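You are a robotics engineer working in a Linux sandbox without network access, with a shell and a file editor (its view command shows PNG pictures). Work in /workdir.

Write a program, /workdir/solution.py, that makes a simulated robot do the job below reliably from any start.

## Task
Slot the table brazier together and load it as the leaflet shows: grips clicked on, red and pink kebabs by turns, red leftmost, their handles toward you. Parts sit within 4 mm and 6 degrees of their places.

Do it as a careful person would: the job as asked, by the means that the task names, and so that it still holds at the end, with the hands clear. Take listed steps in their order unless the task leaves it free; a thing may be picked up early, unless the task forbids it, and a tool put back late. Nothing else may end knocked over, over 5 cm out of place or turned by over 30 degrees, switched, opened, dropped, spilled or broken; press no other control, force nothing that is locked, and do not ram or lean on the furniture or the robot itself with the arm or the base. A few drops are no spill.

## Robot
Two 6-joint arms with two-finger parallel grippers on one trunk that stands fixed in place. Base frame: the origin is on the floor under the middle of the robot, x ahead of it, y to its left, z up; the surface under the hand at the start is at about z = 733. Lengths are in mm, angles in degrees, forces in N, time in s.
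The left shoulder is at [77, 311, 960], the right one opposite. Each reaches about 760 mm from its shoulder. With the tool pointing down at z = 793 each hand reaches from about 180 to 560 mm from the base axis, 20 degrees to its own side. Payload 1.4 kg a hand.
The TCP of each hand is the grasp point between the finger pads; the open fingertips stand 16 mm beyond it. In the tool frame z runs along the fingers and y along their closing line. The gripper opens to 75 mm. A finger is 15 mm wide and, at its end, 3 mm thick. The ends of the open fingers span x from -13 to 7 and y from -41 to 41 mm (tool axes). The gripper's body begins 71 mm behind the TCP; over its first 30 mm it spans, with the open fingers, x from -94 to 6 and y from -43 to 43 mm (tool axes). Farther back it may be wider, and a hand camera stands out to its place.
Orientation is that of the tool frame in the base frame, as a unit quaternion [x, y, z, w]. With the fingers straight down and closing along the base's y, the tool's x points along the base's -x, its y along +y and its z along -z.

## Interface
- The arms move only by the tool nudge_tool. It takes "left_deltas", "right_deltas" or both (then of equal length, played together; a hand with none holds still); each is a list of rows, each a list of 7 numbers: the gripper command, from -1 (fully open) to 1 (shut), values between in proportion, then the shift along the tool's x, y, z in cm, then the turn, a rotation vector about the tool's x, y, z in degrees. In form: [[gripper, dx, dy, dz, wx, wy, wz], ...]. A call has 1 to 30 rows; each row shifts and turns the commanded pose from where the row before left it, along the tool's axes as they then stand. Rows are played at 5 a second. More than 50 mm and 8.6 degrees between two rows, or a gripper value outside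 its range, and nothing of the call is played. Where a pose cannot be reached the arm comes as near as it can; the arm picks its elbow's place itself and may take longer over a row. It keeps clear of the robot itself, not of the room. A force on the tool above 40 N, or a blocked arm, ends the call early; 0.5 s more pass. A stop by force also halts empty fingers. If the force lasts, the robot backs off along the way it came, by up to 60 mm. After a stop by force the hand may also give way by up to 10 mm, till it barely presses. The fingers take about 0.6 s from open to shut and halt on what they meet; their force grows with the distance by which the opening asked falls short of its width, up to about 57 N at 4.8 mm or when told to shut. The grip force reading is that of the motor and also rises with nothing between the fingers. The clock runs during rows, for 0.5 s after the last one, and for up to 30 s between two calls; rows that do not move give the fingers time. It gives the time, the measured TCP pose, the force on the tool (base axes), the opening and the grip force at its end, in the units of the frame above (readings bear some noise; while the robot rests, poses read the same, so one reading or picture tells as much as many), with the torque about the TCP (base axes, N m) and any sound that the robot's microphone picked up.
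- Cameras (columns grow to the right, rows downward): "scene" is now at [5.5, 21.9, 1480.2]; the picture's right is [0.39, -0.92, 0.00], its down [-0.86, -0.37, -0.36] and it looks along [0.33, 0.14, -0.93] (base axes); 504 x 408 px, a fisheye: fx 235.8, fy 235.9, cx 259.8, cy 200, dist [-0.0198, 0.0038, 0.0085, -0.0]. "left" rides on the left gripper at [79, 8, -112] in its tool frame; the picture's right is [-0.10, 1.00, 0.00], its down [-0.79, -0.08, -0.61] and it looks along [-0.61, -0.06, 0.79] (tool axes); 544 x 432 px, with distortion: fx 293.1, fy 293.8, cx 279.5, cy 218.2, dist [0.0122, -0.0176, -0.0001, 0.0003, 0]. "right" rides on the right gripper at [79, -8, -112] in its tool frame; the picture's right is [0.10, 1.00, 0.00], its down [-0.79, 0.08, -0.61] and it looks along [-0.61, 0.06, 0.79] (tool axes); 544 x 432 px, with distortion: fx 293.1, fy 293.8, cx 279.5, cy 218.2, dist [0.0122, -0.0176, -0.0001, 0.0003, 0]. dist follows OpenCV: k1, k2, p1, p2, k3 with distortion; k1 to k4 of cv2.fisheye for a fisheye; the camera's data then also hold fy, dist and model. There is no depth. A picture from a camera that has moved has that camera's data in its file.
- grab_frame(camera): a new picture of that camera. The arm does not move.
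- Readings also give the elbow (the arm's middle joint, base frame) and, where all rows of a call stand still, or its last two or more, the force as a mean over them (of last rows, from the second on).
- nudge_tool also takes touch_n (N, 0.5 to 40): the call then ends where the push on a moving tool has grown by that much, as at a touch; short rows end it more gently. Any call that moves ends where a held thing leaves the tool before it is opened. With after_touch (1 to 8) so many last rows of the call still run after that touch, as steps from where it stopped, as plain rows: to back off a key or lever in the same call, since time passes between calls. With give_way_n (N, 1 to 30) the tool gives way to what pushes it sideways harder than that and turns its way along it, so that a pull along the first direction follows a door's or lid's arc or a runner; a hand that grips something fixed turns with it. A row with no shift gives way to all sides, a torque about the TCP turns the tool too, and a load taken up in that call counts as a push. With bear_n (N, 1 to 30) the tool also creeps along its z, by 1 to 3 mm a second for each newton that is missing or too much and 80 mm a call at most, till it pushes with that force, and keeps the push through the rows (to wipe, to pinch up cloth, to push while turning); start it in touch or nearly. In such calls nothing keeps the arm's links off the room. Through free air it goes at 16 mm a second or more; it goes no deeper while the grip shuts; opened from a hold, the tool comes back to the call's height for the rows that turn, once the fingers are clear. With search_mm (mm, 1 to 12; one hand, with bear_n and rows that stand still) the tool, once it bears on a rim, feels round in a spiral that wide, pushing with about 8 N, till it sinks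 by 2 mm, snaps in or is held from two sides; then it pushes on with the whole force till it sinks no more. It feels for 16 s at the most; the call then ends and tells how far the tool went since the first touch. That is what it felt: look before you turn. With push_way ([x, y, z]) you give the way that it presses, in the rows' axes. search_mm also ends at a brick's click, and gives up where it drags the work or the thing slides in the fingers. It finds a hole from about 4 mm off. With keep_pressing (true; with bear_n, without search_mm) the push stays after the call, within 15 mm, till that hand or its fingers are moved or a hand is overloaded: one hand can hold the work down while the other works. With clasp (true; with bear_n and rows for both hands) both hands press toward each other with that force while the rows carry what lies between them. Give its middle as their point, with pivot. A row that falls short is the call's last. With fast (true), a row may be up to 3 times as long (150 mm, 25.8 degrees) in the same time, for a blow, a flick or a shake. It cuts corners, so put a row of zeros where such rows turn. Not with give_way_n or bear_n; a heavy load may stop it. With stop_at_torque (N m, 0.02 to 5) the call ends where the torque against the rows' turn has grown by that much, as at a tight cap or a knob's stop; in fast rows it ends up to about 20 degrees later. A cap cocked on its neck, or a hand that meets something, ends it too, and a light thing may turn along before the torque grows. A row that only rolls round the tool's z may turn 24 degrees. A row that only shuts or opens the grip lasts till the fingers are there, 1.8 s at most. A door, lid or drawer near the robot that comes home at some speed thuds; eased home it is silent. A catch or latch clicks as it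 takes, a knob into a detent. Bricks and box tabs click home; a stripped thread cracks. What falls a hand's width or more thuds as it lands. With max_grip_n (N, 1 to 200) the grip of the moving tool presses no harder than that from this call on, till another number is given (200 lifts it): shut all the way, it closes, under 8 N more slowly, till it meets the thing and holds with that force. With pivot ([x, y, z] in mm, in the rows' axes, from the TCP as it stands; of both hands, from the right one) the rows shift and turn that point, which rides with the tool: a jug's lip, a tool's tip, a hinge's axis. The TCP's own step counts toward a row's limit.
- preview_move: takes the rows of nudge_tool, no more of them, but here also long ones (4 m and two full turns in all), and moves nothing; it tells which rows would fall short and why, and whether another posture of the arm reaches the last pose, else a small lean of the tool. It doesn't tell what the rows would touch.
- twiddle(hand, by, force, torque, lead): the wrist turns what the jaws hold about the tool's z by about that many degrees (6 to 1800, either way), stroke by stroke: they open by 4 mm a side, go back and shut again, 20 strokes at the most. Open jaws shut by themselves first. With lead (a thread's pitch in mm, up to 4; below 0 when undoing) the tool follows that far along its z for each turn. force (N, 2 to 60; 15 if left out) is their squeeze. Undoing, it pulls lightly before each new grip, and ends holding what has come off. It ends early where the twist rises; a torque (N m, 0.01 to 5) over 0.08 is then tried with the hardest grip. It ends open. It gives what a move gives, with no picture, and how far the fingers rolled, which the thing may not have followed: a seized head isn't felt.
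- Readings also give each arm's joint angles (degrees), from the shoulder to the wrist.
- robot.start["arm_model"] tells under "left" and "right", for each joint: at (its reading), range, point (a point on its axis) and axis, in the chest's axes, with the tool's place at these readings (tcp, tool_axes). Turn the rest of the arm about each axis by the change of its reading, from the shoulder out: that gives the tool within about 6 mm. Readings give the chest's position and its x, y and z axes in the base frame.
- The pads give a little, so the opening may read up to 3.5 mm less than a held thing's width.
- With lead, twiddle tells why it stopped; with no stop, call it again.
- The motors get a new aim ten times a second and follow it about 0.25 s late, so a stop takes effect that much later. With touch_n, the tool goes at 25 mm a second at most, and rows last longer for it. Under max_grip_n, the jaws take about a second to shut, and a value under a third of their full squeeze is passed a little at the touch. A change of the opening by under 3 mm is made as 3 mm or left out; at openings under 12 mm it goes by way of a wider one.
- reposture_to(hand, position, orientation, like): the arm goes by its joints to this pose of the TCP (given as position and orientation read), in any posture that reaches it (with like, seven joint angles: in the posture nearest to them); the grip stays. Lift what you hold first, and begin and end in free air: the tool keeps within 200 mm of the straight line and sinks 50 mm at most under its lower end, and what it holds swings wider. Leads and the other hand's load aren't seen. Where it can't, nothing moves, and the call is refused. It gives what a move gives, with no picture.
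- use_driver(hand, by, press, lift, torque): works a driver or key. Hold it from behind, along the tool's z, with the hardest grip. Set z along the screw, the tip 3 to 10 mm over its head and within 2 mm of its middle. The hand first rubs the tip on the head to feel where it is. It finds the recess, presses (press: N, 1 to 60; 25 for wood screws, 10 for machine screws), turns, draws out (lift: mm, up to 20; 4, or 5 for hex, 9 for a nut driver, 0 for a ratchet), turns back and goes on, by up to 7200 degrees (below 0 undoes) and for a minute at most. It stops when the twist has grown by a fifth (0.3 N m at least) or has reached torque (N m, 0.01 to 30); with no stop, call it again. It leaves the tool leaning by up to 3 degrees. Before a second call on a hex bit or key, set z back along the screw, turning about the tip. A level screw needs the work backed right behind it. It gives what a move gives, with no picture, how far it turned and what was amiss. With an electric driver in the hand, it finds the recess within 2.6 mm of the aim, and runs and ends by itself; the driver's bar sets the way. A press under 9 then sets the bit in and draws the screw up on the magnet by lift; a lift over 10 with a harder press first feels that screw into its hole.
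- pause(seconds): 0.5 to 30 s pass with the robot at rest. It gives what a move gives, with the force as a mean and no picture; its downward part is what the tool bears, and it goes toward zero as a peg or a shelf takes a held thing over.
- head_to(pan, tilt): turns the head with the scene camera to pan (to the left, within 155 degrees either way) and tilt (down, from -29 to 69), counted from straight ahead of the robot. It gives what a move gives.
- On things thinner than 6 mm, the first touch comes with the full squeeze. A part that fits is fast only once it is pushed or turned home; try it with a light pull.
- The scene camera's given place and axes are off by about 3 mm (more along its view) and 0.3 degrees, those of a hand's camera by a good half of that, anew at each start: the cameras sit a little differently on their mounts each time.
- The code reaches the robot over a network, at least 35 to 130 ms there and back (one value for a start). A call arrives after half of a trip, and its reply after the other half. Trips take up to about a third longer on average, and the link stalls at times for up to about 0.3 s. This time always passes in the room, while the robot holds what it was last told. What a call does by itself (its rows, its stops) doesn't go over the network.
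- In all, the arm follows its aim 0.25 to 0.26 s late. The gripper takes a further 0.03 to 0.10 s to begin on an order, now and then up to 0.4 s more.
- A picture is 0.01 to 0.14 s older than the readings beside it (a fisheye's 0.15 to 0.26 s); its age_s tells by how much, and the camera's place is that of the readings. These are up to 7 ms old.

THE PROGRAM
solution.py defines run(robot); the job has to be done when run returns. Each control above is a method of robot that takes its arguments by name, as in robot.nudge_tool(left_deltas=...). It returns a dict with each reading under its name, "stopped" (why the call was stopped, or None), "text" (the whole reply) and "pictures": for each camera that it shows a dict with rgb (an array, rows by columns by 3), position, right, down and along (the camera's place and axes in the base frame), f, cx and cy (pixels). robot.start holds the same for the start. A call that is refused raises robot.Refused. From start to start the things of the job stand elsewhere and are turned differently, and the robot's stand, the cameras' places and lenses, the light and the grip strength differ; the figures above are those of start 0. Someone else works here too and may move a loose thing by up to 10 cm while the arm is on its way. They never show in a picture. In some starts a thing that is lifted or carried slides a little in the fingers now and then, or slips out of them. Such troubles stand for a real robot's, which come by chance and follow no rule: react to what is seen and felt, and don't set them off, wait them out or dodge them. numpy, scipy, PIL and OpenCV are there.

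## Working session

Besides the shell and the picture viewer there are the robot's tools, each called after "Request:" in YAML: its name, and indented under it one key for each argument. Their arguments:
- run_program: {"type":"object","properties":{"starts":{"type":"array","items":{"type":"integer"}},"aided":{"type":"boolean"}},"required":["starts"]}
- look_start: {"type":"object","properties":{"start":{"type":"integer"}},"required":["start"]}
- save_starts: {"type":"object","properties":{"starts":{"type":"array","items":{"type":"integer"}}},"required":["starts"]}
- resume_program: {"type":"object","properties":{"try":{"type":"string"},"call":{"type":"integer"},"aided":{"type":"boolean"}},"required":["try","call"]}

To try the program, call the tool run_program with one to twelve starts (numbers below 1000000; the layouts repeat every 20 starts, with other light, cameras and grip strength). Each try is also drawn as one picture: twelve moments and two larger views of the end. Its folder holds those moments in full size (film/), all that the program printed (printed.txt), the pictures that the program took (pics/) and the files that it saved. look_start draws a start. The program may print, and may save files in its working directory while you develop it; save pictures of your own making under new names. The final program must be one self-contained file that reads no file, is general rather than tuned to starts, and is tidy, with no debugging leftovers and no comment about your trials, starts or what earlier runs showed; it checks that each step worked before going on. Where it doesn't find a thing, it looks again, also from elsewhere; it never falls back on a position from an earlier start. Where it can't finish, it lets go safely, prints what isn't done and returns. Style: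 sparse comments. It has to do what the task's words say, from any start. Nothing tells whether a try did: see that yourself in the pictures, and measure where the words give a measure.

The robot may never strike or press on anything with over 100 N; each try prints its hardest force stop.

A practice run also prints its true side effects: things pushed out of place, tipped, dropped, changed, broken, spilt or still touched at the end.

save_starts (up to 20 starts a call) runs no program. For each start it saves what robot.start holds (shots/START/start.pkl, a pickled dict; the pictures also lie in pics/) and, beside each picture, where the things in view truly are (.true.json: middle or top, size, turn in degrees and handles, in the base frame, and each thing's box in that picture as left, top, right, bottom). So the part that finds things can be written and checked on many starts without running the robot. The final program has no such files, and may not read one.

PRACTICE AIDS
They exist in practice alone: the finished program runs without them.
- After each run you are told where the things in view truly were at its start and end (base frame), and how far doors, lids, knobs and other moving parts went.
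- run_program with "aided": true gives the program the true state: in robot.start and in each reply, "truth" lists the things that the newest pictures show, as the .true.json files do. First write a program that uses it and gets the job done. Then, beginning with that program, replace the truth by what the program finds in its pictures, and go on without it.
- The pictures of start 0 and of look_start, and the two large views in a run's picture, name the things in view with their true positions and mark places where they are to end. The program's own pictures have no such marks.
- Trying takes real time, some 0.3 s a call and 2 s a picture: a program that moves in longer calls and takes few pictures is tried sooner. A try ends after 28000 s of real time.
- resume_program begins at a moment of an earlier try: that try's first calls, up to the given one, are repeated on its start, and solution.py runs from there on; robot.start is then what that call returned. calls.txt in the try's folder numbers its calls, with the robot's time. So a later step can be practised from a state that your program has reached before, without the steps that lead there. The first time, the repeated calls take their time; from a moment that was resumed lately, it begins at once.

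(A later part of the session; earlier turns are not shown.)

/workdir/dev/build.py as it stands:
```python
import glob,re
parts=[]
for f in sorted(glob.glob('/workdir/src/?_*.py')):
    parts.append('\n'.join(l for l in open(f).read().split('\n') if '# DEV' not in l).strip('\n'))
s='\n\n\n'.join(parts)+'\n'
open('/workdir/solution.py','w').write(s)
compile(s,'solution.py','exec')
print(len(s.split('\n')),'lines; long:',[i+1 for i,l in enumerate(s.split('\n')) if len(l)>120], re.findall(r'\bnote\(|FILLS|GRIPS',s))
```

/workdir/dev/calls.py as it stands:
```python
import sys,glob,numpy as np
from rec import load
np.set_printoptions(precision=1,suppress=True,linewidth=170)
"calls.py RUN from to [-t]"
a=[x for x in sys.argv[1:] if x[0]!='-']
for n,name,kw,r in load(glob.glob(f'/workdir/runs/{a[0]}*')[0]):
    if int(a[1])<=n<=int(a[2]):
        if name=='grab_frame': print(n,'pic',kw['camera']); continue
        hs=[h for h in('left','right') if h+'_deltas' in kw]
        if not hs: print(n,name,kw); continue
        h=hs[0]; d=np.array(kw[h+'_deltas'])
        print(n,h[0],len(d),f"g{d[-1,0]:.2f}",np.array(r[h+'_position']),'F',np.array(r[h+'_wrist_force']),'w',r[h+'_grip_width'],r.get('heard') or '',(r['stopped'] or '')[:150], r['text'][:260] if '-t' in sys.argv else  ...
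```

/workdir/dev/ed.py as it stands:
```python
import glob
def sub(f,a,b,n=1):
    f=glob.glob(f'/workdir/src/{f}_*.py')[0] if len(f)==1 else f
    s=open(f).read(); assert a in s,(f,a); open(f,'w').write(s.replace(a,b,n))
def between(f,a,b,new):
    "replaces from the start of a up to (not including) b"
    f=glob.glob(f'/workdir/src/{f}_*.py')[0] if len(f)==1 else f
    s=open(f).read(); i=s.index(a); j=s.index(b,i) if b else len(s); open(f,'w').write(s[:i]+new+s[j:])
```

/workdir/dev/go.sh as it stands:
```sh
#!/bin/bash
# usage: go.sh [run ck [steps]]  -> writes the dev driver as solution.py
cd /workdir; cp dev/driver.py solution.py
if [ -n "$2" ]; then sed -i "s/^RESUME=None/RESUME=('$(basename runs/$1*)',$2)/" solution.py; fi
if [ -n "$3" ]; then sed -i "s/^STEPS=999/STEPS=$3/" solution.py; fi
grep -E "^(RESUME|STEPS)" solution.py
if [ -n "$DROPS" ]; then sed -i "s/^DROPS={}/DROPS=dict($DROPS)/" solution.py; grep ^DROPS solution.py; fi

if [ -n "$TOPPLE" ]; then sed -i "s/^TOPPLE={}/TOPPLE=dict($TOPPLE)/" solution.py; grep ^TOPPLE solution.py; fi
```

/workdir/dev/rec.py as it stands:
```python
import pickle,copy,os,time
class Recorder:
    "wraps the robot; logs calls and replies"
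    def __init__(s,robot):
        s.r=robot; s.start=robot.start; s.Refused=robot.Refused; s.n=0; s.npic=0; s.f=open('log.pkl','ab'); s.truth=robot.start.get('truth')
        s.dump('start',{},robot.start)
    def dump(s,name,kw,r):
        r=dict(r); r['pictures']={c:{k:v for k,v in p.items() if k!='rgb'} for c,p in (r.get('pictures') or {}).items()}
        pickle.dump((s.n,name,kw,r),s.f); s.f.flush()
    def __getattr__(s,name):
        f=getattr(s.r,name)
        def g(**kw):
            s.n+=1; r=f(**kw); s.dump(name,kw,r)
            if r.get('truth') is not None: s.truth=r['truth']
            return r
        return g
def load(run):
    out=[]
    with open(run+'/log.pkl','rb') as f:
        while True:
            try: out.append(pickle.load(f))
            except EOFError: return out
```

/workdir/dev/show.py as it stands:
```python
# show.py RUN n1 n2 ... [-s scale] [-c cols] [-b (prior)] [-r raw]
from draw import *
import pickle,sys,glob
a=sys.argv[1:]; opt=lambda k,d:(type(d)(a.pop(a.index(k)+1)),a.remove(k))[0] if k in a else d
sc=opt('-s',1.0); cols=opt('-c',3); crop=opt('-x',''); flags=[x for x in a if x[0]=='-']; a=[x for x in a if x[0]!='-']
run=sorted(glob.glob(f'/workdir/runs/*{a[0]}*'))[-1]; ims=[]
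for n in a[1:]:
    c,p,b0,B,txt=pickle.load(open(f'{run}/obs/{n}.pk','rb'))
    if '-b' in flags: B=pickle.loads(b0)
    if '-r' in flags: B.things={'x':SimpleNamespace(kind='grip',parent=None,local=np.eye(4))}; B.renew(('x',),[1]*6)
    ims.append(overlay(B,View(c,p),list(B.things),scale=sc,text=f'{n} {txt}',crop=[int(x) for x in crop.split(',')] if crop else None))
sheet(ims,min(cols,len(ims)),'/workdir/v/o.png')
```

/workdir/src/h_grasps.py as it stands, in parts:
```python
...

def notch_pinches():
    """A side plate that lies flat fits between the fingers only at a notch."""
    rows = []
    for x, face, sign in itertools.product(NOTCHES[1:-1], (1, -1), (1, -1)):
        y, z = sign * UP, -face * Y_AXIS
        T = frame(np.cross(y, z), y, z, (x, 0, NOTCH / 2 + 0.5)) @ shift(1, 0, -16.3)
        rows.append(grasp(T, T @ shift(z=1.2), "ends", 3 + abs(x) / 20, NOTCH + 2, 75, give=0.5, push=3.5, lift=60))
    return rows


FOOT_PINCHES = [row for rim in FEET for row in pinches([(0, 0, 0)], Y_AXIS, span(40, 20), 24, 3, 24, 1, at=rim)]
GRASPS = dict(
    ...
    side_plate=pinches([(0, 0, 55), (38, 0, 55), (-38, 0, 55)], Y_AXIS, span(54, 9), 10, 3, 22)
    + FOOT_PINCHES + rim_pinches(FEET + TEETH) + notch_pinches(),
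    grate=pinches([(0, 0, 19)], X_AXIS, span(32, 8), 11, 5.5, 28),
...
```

```bash
cd /workdir/dev; python3 lg.py 048_start82 | cut -c1-230 | head -70
```

```text
CK 116 E1 clock 219 t=166
  TOPPLE [239.9 516.6 741.8 6.5 -42.2 -157.4]
  !! f_motion.Setback: toppled carry_on:32
  fallen side_plate1 [236.7 521.5 863.3] 3 [247. 505. 735. 18. -117. -118.] 0.84
CK 134 E1 clock 257 t=208
  choose ('left', 'side_plate2') flat [0.9 0. 60.9 179.4 0. -14.1] 0.8
  at grasp [0.2 -0.2 0.5]
  closed 3.0 [-0.4 -0.5 0.3 -0.2 -0.1 -0.1]
  in hand 3.0 [-0.7 -0. 0.3 -0. -0.2 0.1]
CK 142 E1 clock 274 t=222
  put side_plate2 left ('side_plate', 0) [0.5 inf]
  blind [-0.4 1.3 71.1 0.3 0.2 -0.1]
  mouth [-2.3 2. 70.7 0.4 -0. -0.2] [0.6 0.2 0.4 0.1 0.2 0.1]
  dip (0, 0) [-0. -0.2 53. 0. 0.1 0.2] [0.2 0.1 -2. ]
  down [2. -0.6 -1. -0.2 -0.1 0.2] [0.4 1.9 1.9]
  placed [0.2 -0. -0.4 0.2 -0.1 0. ]
CK 161 S2 clock 305 t=265
  choose ('left', 'side_plate1') ends [-18. 16.3 34. 90. 0. 0. ] 13.8
  at grasp [-0.1 1. 3.4]
  closed 67.3 [0.9 -4.5 2.3 1.2 -0.4 -0. ]
  !! f_motion.Lost: lost sight of side_plate1 fetch:323 pick:85 confirm:27
  fallen side_plate1 [230.9 541.4 797. ] 3 [246. 505. 735. 18. -118. -117.] 0.83
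CK 188 S2 clock 352 t=304
  choose ('left', 'side_plate1') ends [58. 16.6 34. 90. 0. 0. ] 16.5
  at grasp [-1.4 0.2 2.6]
  closed 66.6 [-1.9 -0.4 -0.7 0.1 -0.7 0.3]
  !! f_motion.Setback: side_plate1 did not come along fetch:323 pick:84
  fallen side_plate1 [232.9 540.4 736.8] 3 [238. 515. 736. 14. -122. -119.] 0.71 [238. 515. 736. 14. -122. -119.] 0.71 [238. 515. 736. 14. -121. -119.] 0.70 [237. 514. 737.
CK 209 S2 clock 388 t=337
  choose ('left', 'side_plate1') ends [-18. 16.5 34. 90. 0. 0. ] 14.6
  at grasp [-0.6 0.1 4. ]
  closed 0.0 [-0.1 -5. 0.4 1.3 -0.5 -0.4]
  !! f_motion.Setback: missed side_plate1 fetch:323 pick:80 seize:19 seize:76
CK 222 S2 clock 413 S1:18/2 t=356
  choose ('left', 'side_plate1') ends [20. 16.8 34. 90. 0. 0. ] 14.8
  at grasp [-1.7 -0.5 3.5]
  closed 0.0 [-0.6 -4.4 -0.3 1.3 -0.8 0.4]
  !! f_motion.Setback: missed side_plate1 fetch:323 pick:80 seize:19 seize:76
CK 239 S2 clock 434 S1:20/0 t=371
  !! f_motion.Setback: no way to take a side_plate to its place fetch:323 choose:221
CK 241 S2 clock 436 S1:20/0 t=373
  !! f_motion.Setback: no way to take a side_plate to its place fetch:323 choose:221
CK 243 S2 clock 438 S1:20/0 t=376
  !! f_motion.Setback: no way to take a side_plate to its place fetch:323 choose:221
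CK 245 S2 clock 440 S1:20/0 t=378
  !! f_motion.Setback: no way to take a side_plate to its place fetch:323 choose:221
CK 245 end t=378
```

```bash
cd /workdir/dev; python3 calls.py 048_start82 164 174 | cut -c1-200;  python3 calls.py 048_start82 192 198 | cut -c1-200; ls ../runs/048_start82/pics | sed -n 1,80p | tr '\n' ' '
```

```text
164 l 21 g-1.00 [253.2 553.  786.9] F [-1.3 -2.2  1.1] w 74.7   
165 pic left
166 l 2 g-1.00 [253.1 550.1 783.5] F [-2.6 -0.6  1.9] w 74.7   
167 l 3 g-1.00 [254.3 551.1 763.9] F [-0.2  0.2  2.4] w 74.7   
168 l 3 g-1.00 [252.9 552.8 752. ] F [-0.1 -4.1 12.5] w 74.4   
169 l 1 g1.00 [252.6 556.3 754.5] F [-0.4  1.7  4.6] w 67.3  stopped in row 1 (left hand): the force on the tool passed its limit at 40 N (the readings are from after the stop); the commanded pose is 
170 l 10 g1.00 [250.7 552.2 817.6] F [ 2.6  2.3 -1.5] w 0.0   
171 pic left
172 pic scene
173 l 3 g1.00 [250.5 549.2 816.6] F [-1.1 -1.8 -0.9] w 0.0   
174 l 1 g0.57 [251.7 549.8 817.1] F [ 0.6  0.3 -0.4] w 15.9   
192 l 3 g-1.00 [179.9 529.3 763.5] F [-0.7 -0.3  2.2] w 74.4   
193 l 3 g-1.00 [178.3 529.9 751.6] F [ 2.1 -3.3 13.6] w 74.4   
194 l 1 g1.00 [177.8 529.5 751.8] F [ 2.4  0.2 10.7] w 66.6   
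195 l 10 g1.00 [177.4 528.5 755.4] F [1.3 0.6 0.3] w 41.8  stopped in row 3 (left hand): the force on the tool passed its limit at 40 N (the readings are from after the stop); the commanded pose is no
196 l 3 g1.00 [176.2 527.5 753.6] F [-0.4 -1.7  3. ] w 0.0   
197 l 1 g0.57 [176.2 525.9 754. ] F [1.2 1.3 3.5] w 15.9   
198 l 8 g0.57 [176.  523.7 802.4] F [ 0.4 -0.4 -3. ] w 15.9   
142_left.json 142_left.png 154_scene.json 154_scene.png 158_left.json 158_left.png 160_left.json 160_left.png 163_left.json 163_left.png 166_left.json 166_left.png 172_left.json 172_left.png 175_left.json 175_left.png 179_left.json 179_left.png 180_right.json 180_right.png 193_right.json 193_right.png 197_left.json 197_left.png 204_left.json 204_left.png 205_scene.json 205_scene.png 211_scene.json 211_scene.png 215_left.json 215_left.png 217_left.json 217_left.png 219_left.json 219_left.png 222_left.json 222_left.png 225_left.json 225_left.png 236_scene.json 236_scene.png 240_left.json 240_left.png 242_left.json 242_left.png 244_left.json 244_left.png 248_left.json 248_left.png 258_scene.json 258_scene.png 261_left.json 261_left.png 263_left.json 263_left.png 275_scene.json 275_scene.png 277_scene.json 277_scene.png 279_scene.json 279_scene.png 281_scene.json 281_scene.png 
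```

```bash
cd /workdir/dev; python3 - <<'EOF'
from ed import *
sub('h','give=0.5, push=3.5, lift=60))','give=0.5, push=2, lift=60, force=20))')
EOF
cd ..; bash dev/go.sh 048_start82 161 4
```

```text
RESUME=('048_start82',161)
STEPS=4
```

Request:
resume_program:
  try: "048_start82"
  call: 161
  aided: true

```text
start 82: the program ran to its end; ended at 409 s after 63 calls; force stops 0; side effects: none; picture: runs/049_start82/film.png
truly, at the start (base frame, mm): brazier base middle [454.0, 22.0, 747.0], turned -91.0 degrees; brazier end plate middle [500.0, 330.0, 801.0], turned -90.0 degrees; notched side plate middle [390.0, 330.0, 776.0], turned -90.0 degrees; brazier end plate middle [630.0, 291.0, 750.0], turned 16.0 degrees; notched side plate middle [445.0, 330.0, 776.0], turned -90.0 degrees; coal grate middle [290.0, 341.0, 749.0], turned 95.0 degrees; charcoal briquette middle [255.0, -1.0, 749.0], turned -130.0 degrees; charcoal briquette middle [251.0, -118.0, 749.0], turned 87.0 degrees; lamb cube kebab middle [434.0, -199.0, 751.0], turned -84.0 degrees; minced kebab middle [444.0, -293.0, 751.0], turned -84.0 degrees; lamb cube kebab middle [439.0, -246.0, 751.0], turned -84.0 degrees; minced kebab middle [458.0, -433.0, 751.0], turned -84.0 degrees; lamb cube kebab middle [453.0, -386.0, 751.0], turned -84.0 degrees; minced kebab middle [449.0, -340.0, 751.0], turned -84.0 degrees; wooden carrying grip middle [236.0, -213.0, 739.0], turned -39.0 degrees; wooden carrying grip middle [243.0, -406.0, 746.0], turned -109.0 degrees
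truly, at the end (base frame, mm): brazier base middle [454.0, 22.0, 747.0], turned -91.0 degrees; brazier end plate middle [455.0, 144.0, 803.0], turned 179.0 degrees; notched side plate middle [217.0, 571.0, 734.0], turned -160.0 degrees; brazier end plate middle [452.0, -100.0, 804.0], turned -1.0 degrees; notched side plate middle [388.0, 23.0, 808.0], turned 89.0 degrees; coal grate middle [290.0, 341.0, 749.0], turned 95.0 degrees; charcoal briquette middle [255.0, -1.0, 749.0], turned -130.0 degrees; charcoal briquette middle [251.0, -118.0, 749.0], turned 87.0 degrees; lamb cube kebab middle [434.0, -199.0, 751.0], turned -84.0 degrees; minced kebab middle [444.0, -293.0, 751.0], turned -84.0 degrees; lamb cube kebab middle [439.0, -246.0, 751.0], turned -84.0 degrees; minced kebab middle [458.0, -433.0, 751.0], turned -84.0 degrees; lamb cube kebab middle [453.0, -386.0, 751.0], turned -84.0 degrees; minced kebab middle [449.0, -340.0, 751.0], turned -84.0 degrees; wooden carrying grip middle [236.0, -213.0, 739.0], turned -39.0 degrees; wooden carrying grip middle [243.0, -406.0, 746.0], turned -109.0 degrees
setback: missed side_plate1
setback: missed side_plate1
setback: missed side_plate1
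setback: missed side_plate1
```

```bash
cd /workdir/dev; python3 lg.py 049_start82 | cut -c1-200 | head -24; python3 calls.py 049_start82 164 173 | cut -c1-120; python3 show.py 049_start82 165 -s 1.5
```

```text
CK 161 S2 clock 305 t=78
  choose ('left', 'side_plate1') ends [-18. 16.3 34. 90. 0. 0. ] 13.8
  at grasp [-0.4 0.3 2.1]
  closed 0.0 [-1.2 1.7 0.5 -0.3 -0.5 -0.1]
  !! f_motion.Setback: missed side_plate1 fetch:323 pick:80 seize:18 seize:76
CK 177 S2 clock 337 t=103
  choose ('left', 'side_plate1') ends [20. 16.3 34. 90. 0. 0. ] 14.6
  at grasp [-0.5 0.2 1.6]
  closed 0.0 [-1. 1.8 0.2 -0.5 -0.5 0.3]
  !! f_motion.Setback: missed side_plate1 fetch:323 pick:80 seize:18 seize:76
CK 192 S2 clock 360 S1:27/3 t=122
  choose ('left', 'side_plate1') ends [-56. 16.3 34. 90. 0. 0. ] 15.8
  at grasp [-1. 0.4 2.2]
  closed 0.0 [-1.8 2.5 0.7 -0.6 -0.5 -0. ]
  !! f_motion.Setback: missed side_plate1 fetch:323 pick:80 seize:18 seize:76
CK 209 S2 clock 385 S1:18/6 t=142
  choose ('left', 'side_plate1') ends [-56. 16.6 34. 90. 0. 0. ] 18.8
  at grasp [0.3 -0. 1.7]
  closed 0.0 [-1. 2.3 0.6 -0.6 -0.2 -0.1]
  !! f_motion.Setback: missed side_plate1 fetch:323 pick:80 seize:18 seize:76
CK 224 S2 clock 409 t=164
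CK 224 end t=164
164 l 21 g-1.00 [252.8 552.9 787.1] F [-0.2  0.4  1.4] w 74.7   
165 pic left
166 l 2 g-1.00 [253.3 550.6 783.9] F [-1.3 -0.2  1.8] w 74.7   
167 l 3 g-1.00 [254.2 550.1 762.6] F [-2.5 -1.1  2.7] w 74.7   
168 l 2 g-1.00 [254.5 551.8 765. ] F [ 2.1  2.4 -2.2] w 74.7   
169 l 3 g-1.00 [252.9 551.9 752.3] F [ 2.5 -0.6  9.2] w 74.4   
170 l 1 g1.00 [252.7 549.5 752.8] F [-0.8 -2.3 11.5] w 0.0   
171 l 1 g-1.00 [249.2 565.5 755.2] F [-3.   3.9 15. ] w 74.4   
172 l 2 g-1.00 [253.4 552.  765.8] F [ 1.7  3.3 -2. ] w 74.7   
173 l 3 g-1.00 [254.  550.1 784.5] F [ 0.3  0.8 -2.4] w 74.7   
```

View /workdir/v/o.png

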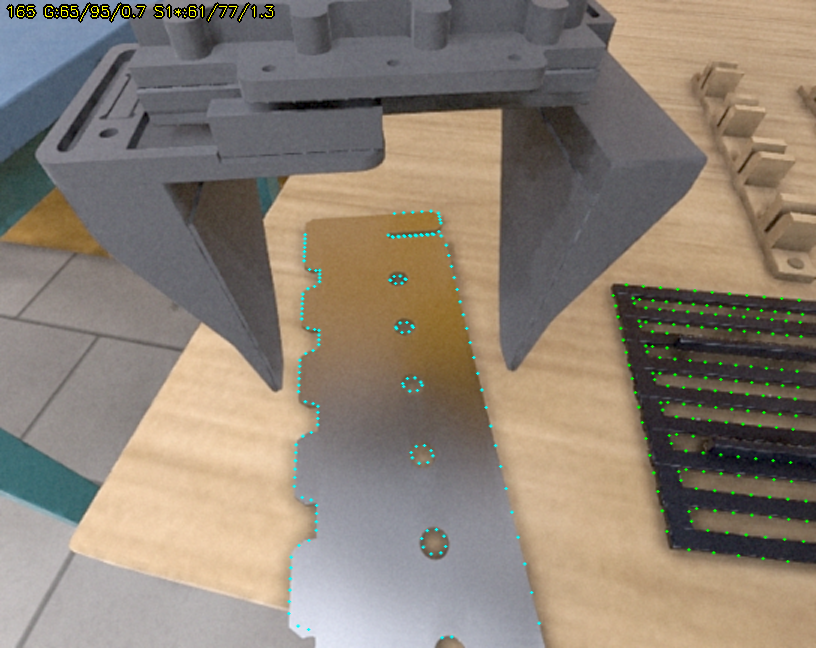

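```bash
cd /workdir/dev; python3 - <<'EOF'
from ed import *
sub('h','give=0.5, push=2, lift=60, force=20))','give=0.5, push=5, lift=60, force=18))')
EOF
cd ..; bash dev/go.sh 048_start82 161 4
```

```text
RESUME=('048_start82',161)
STEPS=4
```

Request:
resume_program:
  try: "048_start82"
  call: 161
  aided: true

```text
start 82: the program ran to its end; ended at 441 s after 80 calls; force stops 0; side effects: none; picture: runs/050_start82/film.png
truly, at the start (base frame, mm): brazier base middle [454.0, 22.0, 747.0], turned -91.0 degrees; brazier end plate middle [500.0, 330.0, 801.0], turned -90.0 degrees; notched side plate middle [390.0, 330.0, 776.0], turned -90.0 degrees; brazier end plate middle [630.0, 291.0, 750.0], turned 16.0 degrees; notched side plate middle [445.0, 330.0, 776.0], turned -90.0 degrees; coal grate middle [290.0, 341.0, 749.0], turned 95.0 degrees; charcoal briquette middle [255.0, -1.0, 749.0], turned -130.0 degrees; charcoal briquette middle [251.0, -118.0, 749.0], turned 87.0 degrees; lamb cube kebab middle [434.0, -199.0, 751.0], turned -84.0 degrees; minced kebab middle [444.0, -293.0, 751.0], turned -84.0 degrees; lamb cube kebab middle [439.0, -246.0, 751.0], turned -84.0 degrees; minced kebab middle [458.0, -433.0, 751.0], turned -84.0 degrees; lamb cube kebab middle [453.0, -386.0, 751.0], turned -84.0 degrees; minced kebab middle [449.0, -340.0, 751.0], turned -84.0 degrees; wooden carrying grip middle [236.0, -213.0, 739.0], turned -39.0 degrees; wooden carrying grip middle [243.0, -406.0, 746.0], turned -109.0 degrees
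truly, at the end (base frame, mm): brazier base middle [454.0, 22.0, 747.0], turned -91.0 degrees; brazier end plate middle [455.0, 144.0, 803.0], turned 179.0 degrees; notched side plate middle [211.0, 577.0, 734.0], turned -162.0 degrees; brazier end plate middle [452.0, -100.0, 804.0], turned -1.0 degrees; notched side plate middle [388.0, 23.0, 808.0], turned 89.0 degrees; coal grate middle [290.0, 341.0, 749.0], turned 95.0 degrees; charcoal briquette middle [255.0, -1.0, 749.0], turned -130.0 degrees; charcoal briquette middle [251.0, -118.0, 749.0], turned 87.0 degrees; lamb cube kebab middle [434.0, -199.0, 751.0], turned -84.0 degrees; minced kebab middle [444.0, -293.0, 751.0], turned -84.0 degrees; lamb cube kebab middle [439.0, -246.0, 751.0], turned -84.0 degrees; minced kebab middle [458.0, -433.0, 751.0], turned -84.0 degrees; lamb cube kebab middle [453.0, -386.0, 751.0], turned -84.0 degrees; minced kebab middle [449.0, -340.0, 751.0], turned -84.0 degrees; wooden carrying grip middle [236.0, -213.0, 739.0], turned -39.0 degrees; wooden carrying grip middle [243.0, -406.0, 746.0], turned -109.0 degrees
setback: missed side_plate1
setback: lost sight of side_plate1
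side_plate1 has slipped out of the fingers
setback: missed side_plate1
setback: side_plate1 did not come along
side_plate1 has slipped out of the fingers
```

```bash
cd /workdir/dev; python3 lg.py 050_start82 | cut -c1-200 | head -34; python3 calls.py 050_start82 166 173 | cut -c1-120
```

```text
CK 161 S2 clock 305 g2:200/69/90 t=0
  choose ('left', 'side_plate1') ends [-18. 16.3 34. 90. 0. 0. ] 13.8
  at grasp [-0.8 0.1 4. ]
  closed 11.5 [-1.2 1.9 -0.2 -0.5 -0.4 -0.1]
  !! f_motion.Setback: missed side_plate1 fetch:323 pick:80 seize:18 seize:76
CK 176 S2 clock 336 S1:27/1 t=31
  choose ('left', 'side_plate1') ends [20. 16.3 34. 90. 0. 0. ] 14.6
  at grasp [-1. -0.3 5.4]
  closed 70.3 [-1.1 -1.2 -0.4 0.8 -0.7 0.1]
  !! f_motion.Lost: lost sight of side_plate1 fetch:323 pick:85 confirm:27
  fallen side_plate1 [222.8 561.3 797.2] 3 [236. 525. 736. 20. -117. -116.] 0.81
CK 204 S2 clock 381 t=80
  choose ('left', 'side_plate1') ends [20. 16.3 34. 90. 0. 0. ] 15.0
  at grasp [-2.1 0.5 4.8]
  closed 11.5 [-3.6 -1.9 0.2 0.7 -1.5 -0.3]
  !! f_motion.Setback: missed side_plate1 fetch:323 pick:80 seize:18 seize:76
CK 217 S2 clock 406 S1:21/0 t=103
  choose ('left', 'side_plate1') ends [58. 16.7 34. 90. 0. 0. ] 16.0
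  at grasp [-1.5 -1.1 0.5]
  closed 67.0 [-1.8 0.5 -5.5 0.2 -0.1 -0.1]
  !! f_motion.Setback: side_plate1 did not come along fetch:323 pick:84
  fallen side_plate1 [214.8 572. 762.5] 3 [224. 536. 734. 19. -116. -119.] 0.72 [224. 536. 734. 19. -116. -119.] 0.73 [224. 536. 734. 18. -116. -119.] 0.73 [261. 549. 734. 
CK 241 S2 clock 441 t=139
CK 241 end t=139
166 l 2 g-1.00 [254.  550.  783.7] F [0.5 1.1 0.1] w 74.7   
167 l 3 g-1.00 [253.5 551.6 763.8] F [-0.4  0.8  2.5] w 74.7   
168 l 6 g-1.00 [252.2 552.  751.4] F [ 0.4 -4.8 15.2] w 74.4   
169 l 1 g1.00 [252.6 549.5 752.3] F [ 3.5  0.3 16.6] w 11.5   
170 l 1 g-1.00 [251.1 539.4 753.9] F [ 3.3 -3.  19.3] w 74.4   
171 l 3 g-1.00 [255.7 549.2 764.8] F [ 1.4  0.7 -1.7] w 75.1   
172 l 3 g-1.00 [251.9 551.8 785.4] F [-0.3 -0.1 -2.2] w 75.1   
173 l 9 g-1.00 [253.  551.8 835.4] F [ 0.8  0.6 -2.3] w 75.1   
```

```bash
cd /workdir/dev; python3 - <<'EOF'
from ed import *
sub('h',' + notch_pinches(),',',')
between('h','def notch_pinches','FOOT_PINCHES = [','')
EOF
cd ..; python3 dev/build.py; awk 'length>120{print NR": "$0}' solution.py; cat src/a_geometry.py src/c_belief.py
```

```text
2666 lines; long: [703, 806, 840, 1218, 1220, 1288, 1722, 2055, 2300, 2496] []
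703:                            count=count, sigma=np.hypot(0.4, rows[:, 16] % 1 * 10 * rows[:, 26]), line=rows[:, 16], uv=uv)
806:     modes = [refine(belief, view, E, start, basis, z) for z in rough_matches(view, E, *linearise(belief, view, E, basis))]
840: GROUNDS = dict(tray=[WHITE], leaflet=[WHITE, DARK, BARS, BRASS], rack=[BRASS], side_plate=[DARK, BARS, BRASS, BROWN, WHITE],
1218:         trials.append(SimpleNamespace(pose=trial.pose(name), score=agreement + min(abs(pocket), 0.5) / 3, pocket=pocket))
1220:     if best.score < 0.5 or abs(trials[0].score - trials[1].score) < 0.12 or best is trials[1] and abs(best.pocket) < 0.2:
1288:             sparse[..., 1] - belief.fence[0], belief.fence[1] - sparse[..., 1], own[..., 1] - ARM_RADII - belief.fence[0],
1722:         likely = guesses[1:] + [T for T in [self.origin.get(name)] if T is not None and norm((T - guesses[0])[:2, 3]) < 60]
2055:         spare = np.minimum(spare[:, None], np.minimum(B.solve(taker, taking)[1], B.solve(taker, taking @ shift(z=-55))[1]))
2300:     cost += np.where(askew < 14, 60 * crowding + (120 + 200 * large) @ ramp(spacing + 12 * large[:, None], 32, 20) + 2 * askew, np.inf)
2496:         options = [(cost, hand, g) for hand in HANDS for g, cost in zip(*self.pick_costs(hand, name, self.belief.pose(name)))]
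"""Assembles the table brazier and loads it. Lengths are in mm; poses are 4x4 matrices in the base frame."""
import contextlib
import copy
import functools
import itertools
from types import SimpleNamespace

import cv2
import numpy as np
from scipy.sparse import coo_matrix
from scipy.sparse.csgraph import dijkstra
from scipy.spatial import ConvexHull
from scipy.spatial.transform import Rotation

TABLE = 733.0
HANDS = ("left", "right")
SIDE = {"left": 1, "right": -1}
OTHER = {"left": "right", "right": "left"}
DEG = np.pi / 180
UP = np.array([0.0, 0.0, 1.0])


# ---------------------------------------------------------------- geometry

def norm(v):
    return np.linalg.norm(v, axis=-1)


def unit(v):
    v = np.asarray(v, float)
    return v / np.maximum(norm(v), 1e-9)[..., None]


def shift(x=0.0, y=0.0, z=0.0):
    p = np.stack(np.broadcast_arrays(x, y, z), -1)
    T = np.tile(np.eye(4), p.shape[:-1] + (1, 1))
    T[..., :3, 3] = p
    return T


def turn(axis, degrees):
    angle = np.asarray(degrees, float) * DEG
    i, j = {"x": (1, 2), "y": (2, 0), "z": (0, 1)}[axis]
    T = np.tile(np.eye(4), angle.shape + (1, 1))
    T[..., i, i] = T[..., j, j] = np.cos(angle)
    T[..., j, i] = np.sin(angle)
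    T[..., i, j] = -np.sin(angle)
    return T


def frame(x, y, z, origin=(0, 0, 0)):
    T = np.eye(4)
    T[:3] = np.column_stack([x, y, z, origin])
    return T


def inv(T):
    out = np.array(T)
    out[..., :3, :3] = np.swapaxes(T[..., :3, :3], -1, -2)
    out[..., :3, 3] = -np.einsum("...ji,...j->...i", T[..., :3, :3], T[..., :3, 3])
    return out


def carry(T, points):
    """Points (n, 3) moved by one pose or by a stack of poses."""
    return np.asarray(points, float) @ np.swapaxes(T[..., :3, :3], -1, -2) + T[..., None, :3, 3]


def from_vector(v):
    """Pose from a shift and a rotation vector in degrees."""
    v = np.asarray(v, float)
    T = shift(v[..., 0], v[..., 1], v[..., 2])
    T[..., :3, :3] = Rotation.from_rotvec(v[..., 3:] * DEG).as_matrix()
    return T


def to_vector(T):
    return np.concatenate([T[..., :3, 3], Rotation.from_matrix(T[..., :3, :3]).as_rotvec() / DEG], -1)


def gap(A, B):
    """Distance and angle between two poses."""
    v = to_vector(inv(A) @ B)
    return norm(v[..., :3]), norm(v[..., 3:])


def adjoint(T):
    """Takes a small motion given in frame T to the frame that T is given in."""
    R, p = T[:3, :3], T[:3, 3]
    return np.block([[R, DEG * np.cross(p, R.T).T], [np.zeros((3, 3)), R]])


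def heading(T):
    return np.arctan2(T[..., 1, 0], T[..., 0, 0]) / DEG


def wrap(degrees, period=360):
    return (degrees + period / 2) % period - period / 2


def grid(*values):
    return [g.ravel() for g in np.meshgrid(*values, indexing="ij")]


# ---------------------------------------------------------------- arm

LIMITS = np.array([[-148, -88, -80, -88, -88, -118], [148, 118, 85, 88, 88, 118]], float)
UPPER_ARM, FOREARM, WRIST, HAND = 264.0, (245.0, 60.0), 74.0, (44.0, 166.3)
LINKS = [("z", None), ("y", shift(20)), ("y", shift(z=UPPER_ARM)), ("y", shift(FOREARM[0], 0, FOREARM[1])),
         ("z", shift(WRIST)), ("x", shift())]
FLANGE = turn("y", 90) @ shift(HAND[0], 0, HAND[1])
DOWN = turn("y", 180)


def shoulder(hand):
    return np.array([60.0, 300.0 * SIDE[hand], 960.0])


def chain(hand, joints):
    """Frames of the six joints, then of the tool."""
    T, frames = shift(*shoulder(hand)), []
    for k, (axis, link) in enumerate(LINKS):
        T = (T if link is None else T @ link) @ turn(axis, joints[..., k])
        frames.append(T)
    return frames + [T @ FLANGE]


def forward(hand, joints):
    return chain(hand, joints)[-1]


def backward(hand, T):
    """Joint angles for tool poses, and how much farther the arm could stretch."""
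    F = T @ inv(FLANGE)
    w = F[..., :3, 3] - shoulder(hand)
    pan = np.arctan2(w[..., 1], w[..., 0]) / DEG
    M = turn("z", -pan) @ F
    pitch = np.arctan2(-M[..., 2, 0], M[..., 0, 0])
    r = np.hypot(w[..., 0], w[..., 1]) - 20 - WRIST * np.cos(pitch)
    z = w[..., 2] + WRIST * np.sin(pitch)
    fore = np.hypot(*FOREARM)
    cosine = (r * r + z * z - UPPER_ARM ** 2 - fore ** 2) / (2 * UPPER_ARM * fore)
    bend = np.arccos(np.clip(cosine, -1, 1))
    lift = np.arctan2(r, z) - np.arctan2(fore * np.sin(bend), UPPER_ARM + fore * np.cos(bend))
    elbow = bend - np.arctan2(*FOREARM)
    joints = np.stack([pan * DEG, lift, elbow, pitch - lift - elbow, np.arcsin(np.clip(M[..., 1, 0], -1, 1)),
                       np.arctan2(-M[..., 1, 2], M[..., 1, 1])], -1) / DEG
    return joints, UPPER_ARM + fore - np.hypot(r, z)


ARM_RADII = np.array([55, 55, 55, 50, 48, 45, 42, 40, 38, 36])


def arm_spheres(hand, tools):
    """Centres of the balls that cover an arm."""
    frames = chain(hand, backward(hand, tools)[0])
    o = [f[..., :3, 3] for f in frames]
    motor = o[4] + 75 * frames[4][..., :3, 2]
    return np.stack([(2 * o[1] + o[2]) / 3, (o[1] + 2 * o[2]) / 3, o[2], (3 * o[2] + o[3]) / 4, (o[2] + o[3]) / 2,
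                     (o[2] + 3 * o[3]) / 4, o[3], (o[3] + o[4]) / 2, o[4], motor], -2)
from b_shapes import *  # DEV


# ---------------------------------------------------------------- belief

CAMERA_PLACE = {"left": (79, 7.7, -112), "right": (79, -7.7, -112)}
ARM_ERRORS = dict(zero=[0.7, 0.7, 0.7, 2.4, 2.4, 3.6], sag=[0.04, 0.08, 0.3, 0.6], stand=[15, 15, 12, 0.5, 1.1, 0.01],
                  play=[0.08, 0.08, 0.08, 0.1, 0.1, 0.1], mount=[1.2, 1.2, 1.9, 0.2, 0.2, 0.2])
SAG = np.array([0.05, 0.03, 0.55, 0.8])
MASS = dict(end_plate=(0.45, (0, 0, 47)), side_plate=(0.45, (0, 0, 37)), grate=(0.45, (0, 0, 3)),
            briquette=(0.07, (0, 0, 0)), red_kebab=(0.08, (-10, 0, 0)), pink_kebab=(0.08, (-10, 0, 0)))


class Belief:
    """Extended Kalman filter over the errors of arms and cameras and the poses of all things."""

    def __init__(self):
        self.x, self.P, self.blocks = np.zeros(0), np.zeros((0, 0)), {}
        self.things, self.joints, self.opening, self.mounts = {}, {}, {}, {}
        self.pressing = dict.fromkeys(HANDS, 0.0)
        self.fence, self.floor, self.front = np.array([-600.0, 800.0]), TABLE, 180.0
        for hand in HANDS:
            for part, sigma in ARM_ERRORS.items():
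                self.renew((hand, part), sigma)
            usual = shift(400, 250 * SIDE[hand], 850) @ DOWN
            self.joints[hand] = backward(hand, usual)[0]
            self.constrain(hand, None, usual, [6, 6, 6, 99, 99, 99])
        self.renew(("scene", "mount"), [3, 3, 5, 0.35, 0.35, 0.35])

    def renew(self, key, sigma):
        if key not in self.blocks:
            self.blocks[key] = slice(len(self.x), len(self.x) + len(sigma))
            self.x, self.P = np.pad(self.x, (0, len(sigma))), np.pad(self.P, (0, len(sigma)))
        b = self.blocks[key]
        self.x[b] = self.P[b] = self.P[:, b] = 0
        self.P[b, b] = np.diag(np.square(sigma))

    def value(self, *key):
        return self.x[self.blocks[key]]

    def read(self, hand, tool, opening):
        joints = backward(hand, tool)[0]
        moved = np.abs(joints - self.joints[hand])
        keep = np.exp(-moved / 20 - moved.sum() / 200)
        b = self.blocks[hand, "play"]
        self.x[b] *= keep
        self.P[b] *= keep[:, None]
        self.P[:, b] *= keep
        self.P[b, b] += np.diag((1 - keep ** 2) * np.square(ARM_ERRORS["play"]))
        self.joints[hand], self.opening[hand] = joints, opening

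    def held(self, hand):
        return [name for name, thing in self.things.items() if thing.parent == hand]

    def torques(self, hand, joints, links=True):
        """Torque on the joints from pressing down, from what the hand holds and perhaps from the arm itself, N m."""
        frames = chain(hand, joints)
        origin = [f[..., :3, 3] for f in frames]
        masses = [(1, 1.0, (origin[1] + origin[2]) / 2), (2, 1.2, (origin[2] + origin[3]) / 2),
                  (3, 0.6, origin[4]), (5, 0.7, carry(frames[6], [(-38, 0, -95)])[..., 0, :])] * links
        masses.append((5, -self.pressing[hand] / 9.81, carry(frames[6], [(0, 0, 10)])[..., 0, :]))
        for name in self.held(hand):
            thing = self.things[name]
            mass, point = MASS.get(thing.kind, (0, (0, 0, 0)))
            masses.append((5, mass, carry(frames[6] @ thing.local, [point])[..., 0, :]))
        out = np.zeros_like(joints)
        for k in range(1, 6):
            axis = frames[k][..., :3, "xyz".index(LINKS[k][0])]
            for link, mass, p in masses:
                if link >= k:
                    lever = p - origin[k]
                    out[..., k] += 0.00981 * mass * (lever[..., 0] * axis[..., 1] - lever[..., 1] * axis[..., 0])
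        return out

    def joint_error(self, hand, joints):
        torque = self.torques(hand, joints)[..., 1:5]
        error = np.zeros_like(joints) + self.value(hand, "zero") + self.value(hand, "play")
        error[..., 1:5] += torque * (SAG + self.value(hand, "sag"))
        return error, torque

    def stand(self, hand):
        return shift(*shoulder(hand)) @ from_vector(self.value(hand, "stand")) @ shift(*-shoulder(hand))

    def true_tool(self, hand, joints):
        return self.stand(hand) @ forward(hand, joints + self.joint_error(hand, joints)[0])

    def solve(self, hand, T):
        """Motor angles that put the tool truly at T, and the degrees to spare."""
        true, stretch = backward(hand, inv(self.stand(hand)) @ T)
        joints = true - self.joint_error(hand, true)[0]
        joints = true - self.joint_error(hand, joints)[0]
        limit = np.minimum(joints - LIMITS[0], LIMITS[1] - joints).min(-1)
        return joints, np.minimum(limit, stretch / 2)

    def locate(self, name):
        """Pose of a hand, camera or thing, and how it moves with the state."""
        G = np.zeros((6, len(self.x)))
        if name is None:
            return np.eye(4), G
        if name in HANDS:
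            error, torque = self.joint_error(name, self.joints[name])
            frames = self.stand(name) @ np.array(chain(name, self.joints[name] + error))
            twists = np.column_stack([adjoint(f)[:, 3 + "xyz".index(link[0])] for f, link in zip(frames, LINKS)])
            G[:, self.blocks[name, "zero"]] = G[:, self.blocks[name, "play"]] = twists
            G[:, self.blocks[name, "sag"]] = twists[:, 1:5] * torque
            G[:, self.blocks[name, "stand"]] = adjoint(shift(*frames[0][:3, 3]))
            return frames[6], G
        if name in self.things:
            parent, local, key = self.things[name].parent, self.things[name].local, (name,)
        else:
            parent, local, key = name[0] if name[0] in HANDS else None, self.mounts[name[0]], name
        T, G = self.locate(parent)
        T = T @ local
        G[:, self.blocks[key]] += adjoint(T @ shift(*self.value(*key)[:3]))
        return T @ from_vector(self.value(*key)), G

    def pose(self, name):
        return self.locate(name)[0]

    def shape(self, name):
        if name in HANDS:
            return hand_shape(name, round(4 * self.opening[name]) / 4)
        return SHAPES[self.things[name].kind]

    def named(self, *kinds):
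        return [name for name, thing in self.things.items() if thing.kind in kinds]

    def put(self, name, kind, T, sigma, parent=None):
        """Starts a thing afresh at T (given in the parent's frame), with deviations along its own axes."""
        self.things[name] = SimpleNamespace(kind=kind, parent=parent, local=np.array(T))
        self.renew((name,), sigma)

    def attach(self, name, parent):
        (T, G), (F, H), b = self.locate(name), self.locate(parent), self.blocks[name,]
        A = np.eye(len(self.x))
        A[b] = adjoint(inv(T)) @ (G - H)
        self.P = A @ self.P @ A.T
        self.x[b] = 0
        self.things[name].parent, self.things[name].local = parent, inv(F) @ T

    def loosen(self, name, sigma, axes=None):
        """Allows for a motion of the thing, along its own axes or along those of the pose `axes`."""
        A = np.eye(6) if axes is None else adjoint(inv(self.pose(name)) @ axes)
        b = self.blocks[name,]
        self.P[b, b] += A @ np.diag(np.square(sigma)) @ A.T

    def relative(self, name, other, at=np.eye(4)):
        """Pose of `name` seen from `other`, and its Jacobian along the axes of `at` on `name`."""
        (T, G), (F, H) = self.locate(name), self.locate(other)
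        return inv(F) @ T @ at, adjoint(inv(T @ at)) @ (G - H)

    def spread(self, name, other=None, at=np.eye(4)):
        H = self.relative(name, other, at)[1]
        return np.sqrt(np.maximum(np.diag(H @ self.P @ H.T), 0))

    def constrain(self, name, other, wanted, sigma, at=np.eye(4)):
        """Takes in that frame `at` on the thing stands at `wanted` on the other, within sigma."""
        T, H = self.relative(name, other, at)
        K = self.P @ H.T @ np.linalg.inv(H @ self.P @ H.T + np.diag(np.square(sigma)))
        self.x += K @ to_vector(inv(T) @ wanted)
        self.P -= K @ H @ self.P
        self.P = (self.P + self.P.T) / 2

    def solids(self, names, near=None, reach=0.0):
        """Face planes of the named things' solids, perhaps only of things near some points."""
        parts = []
        for name in names:
            T, s = self.pose(name), self.shape(name)
            if near is None or norm(near - carry(T, [s.middle])).min() < s.radius + reach:
                parts.append((s.planes @ inv(T), s.counts, s.colours, np.full(len(s.counts), name)))
        if not parts:
            return None
        planes, counts, colours, owners = (np.concatenate(column) for column in zip(*parts))
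        return SimpleNamespace(planes=planes, starts=np.cumsum(counts) - counts, counts=counts, colours=colours,
                               owners=owners)
```

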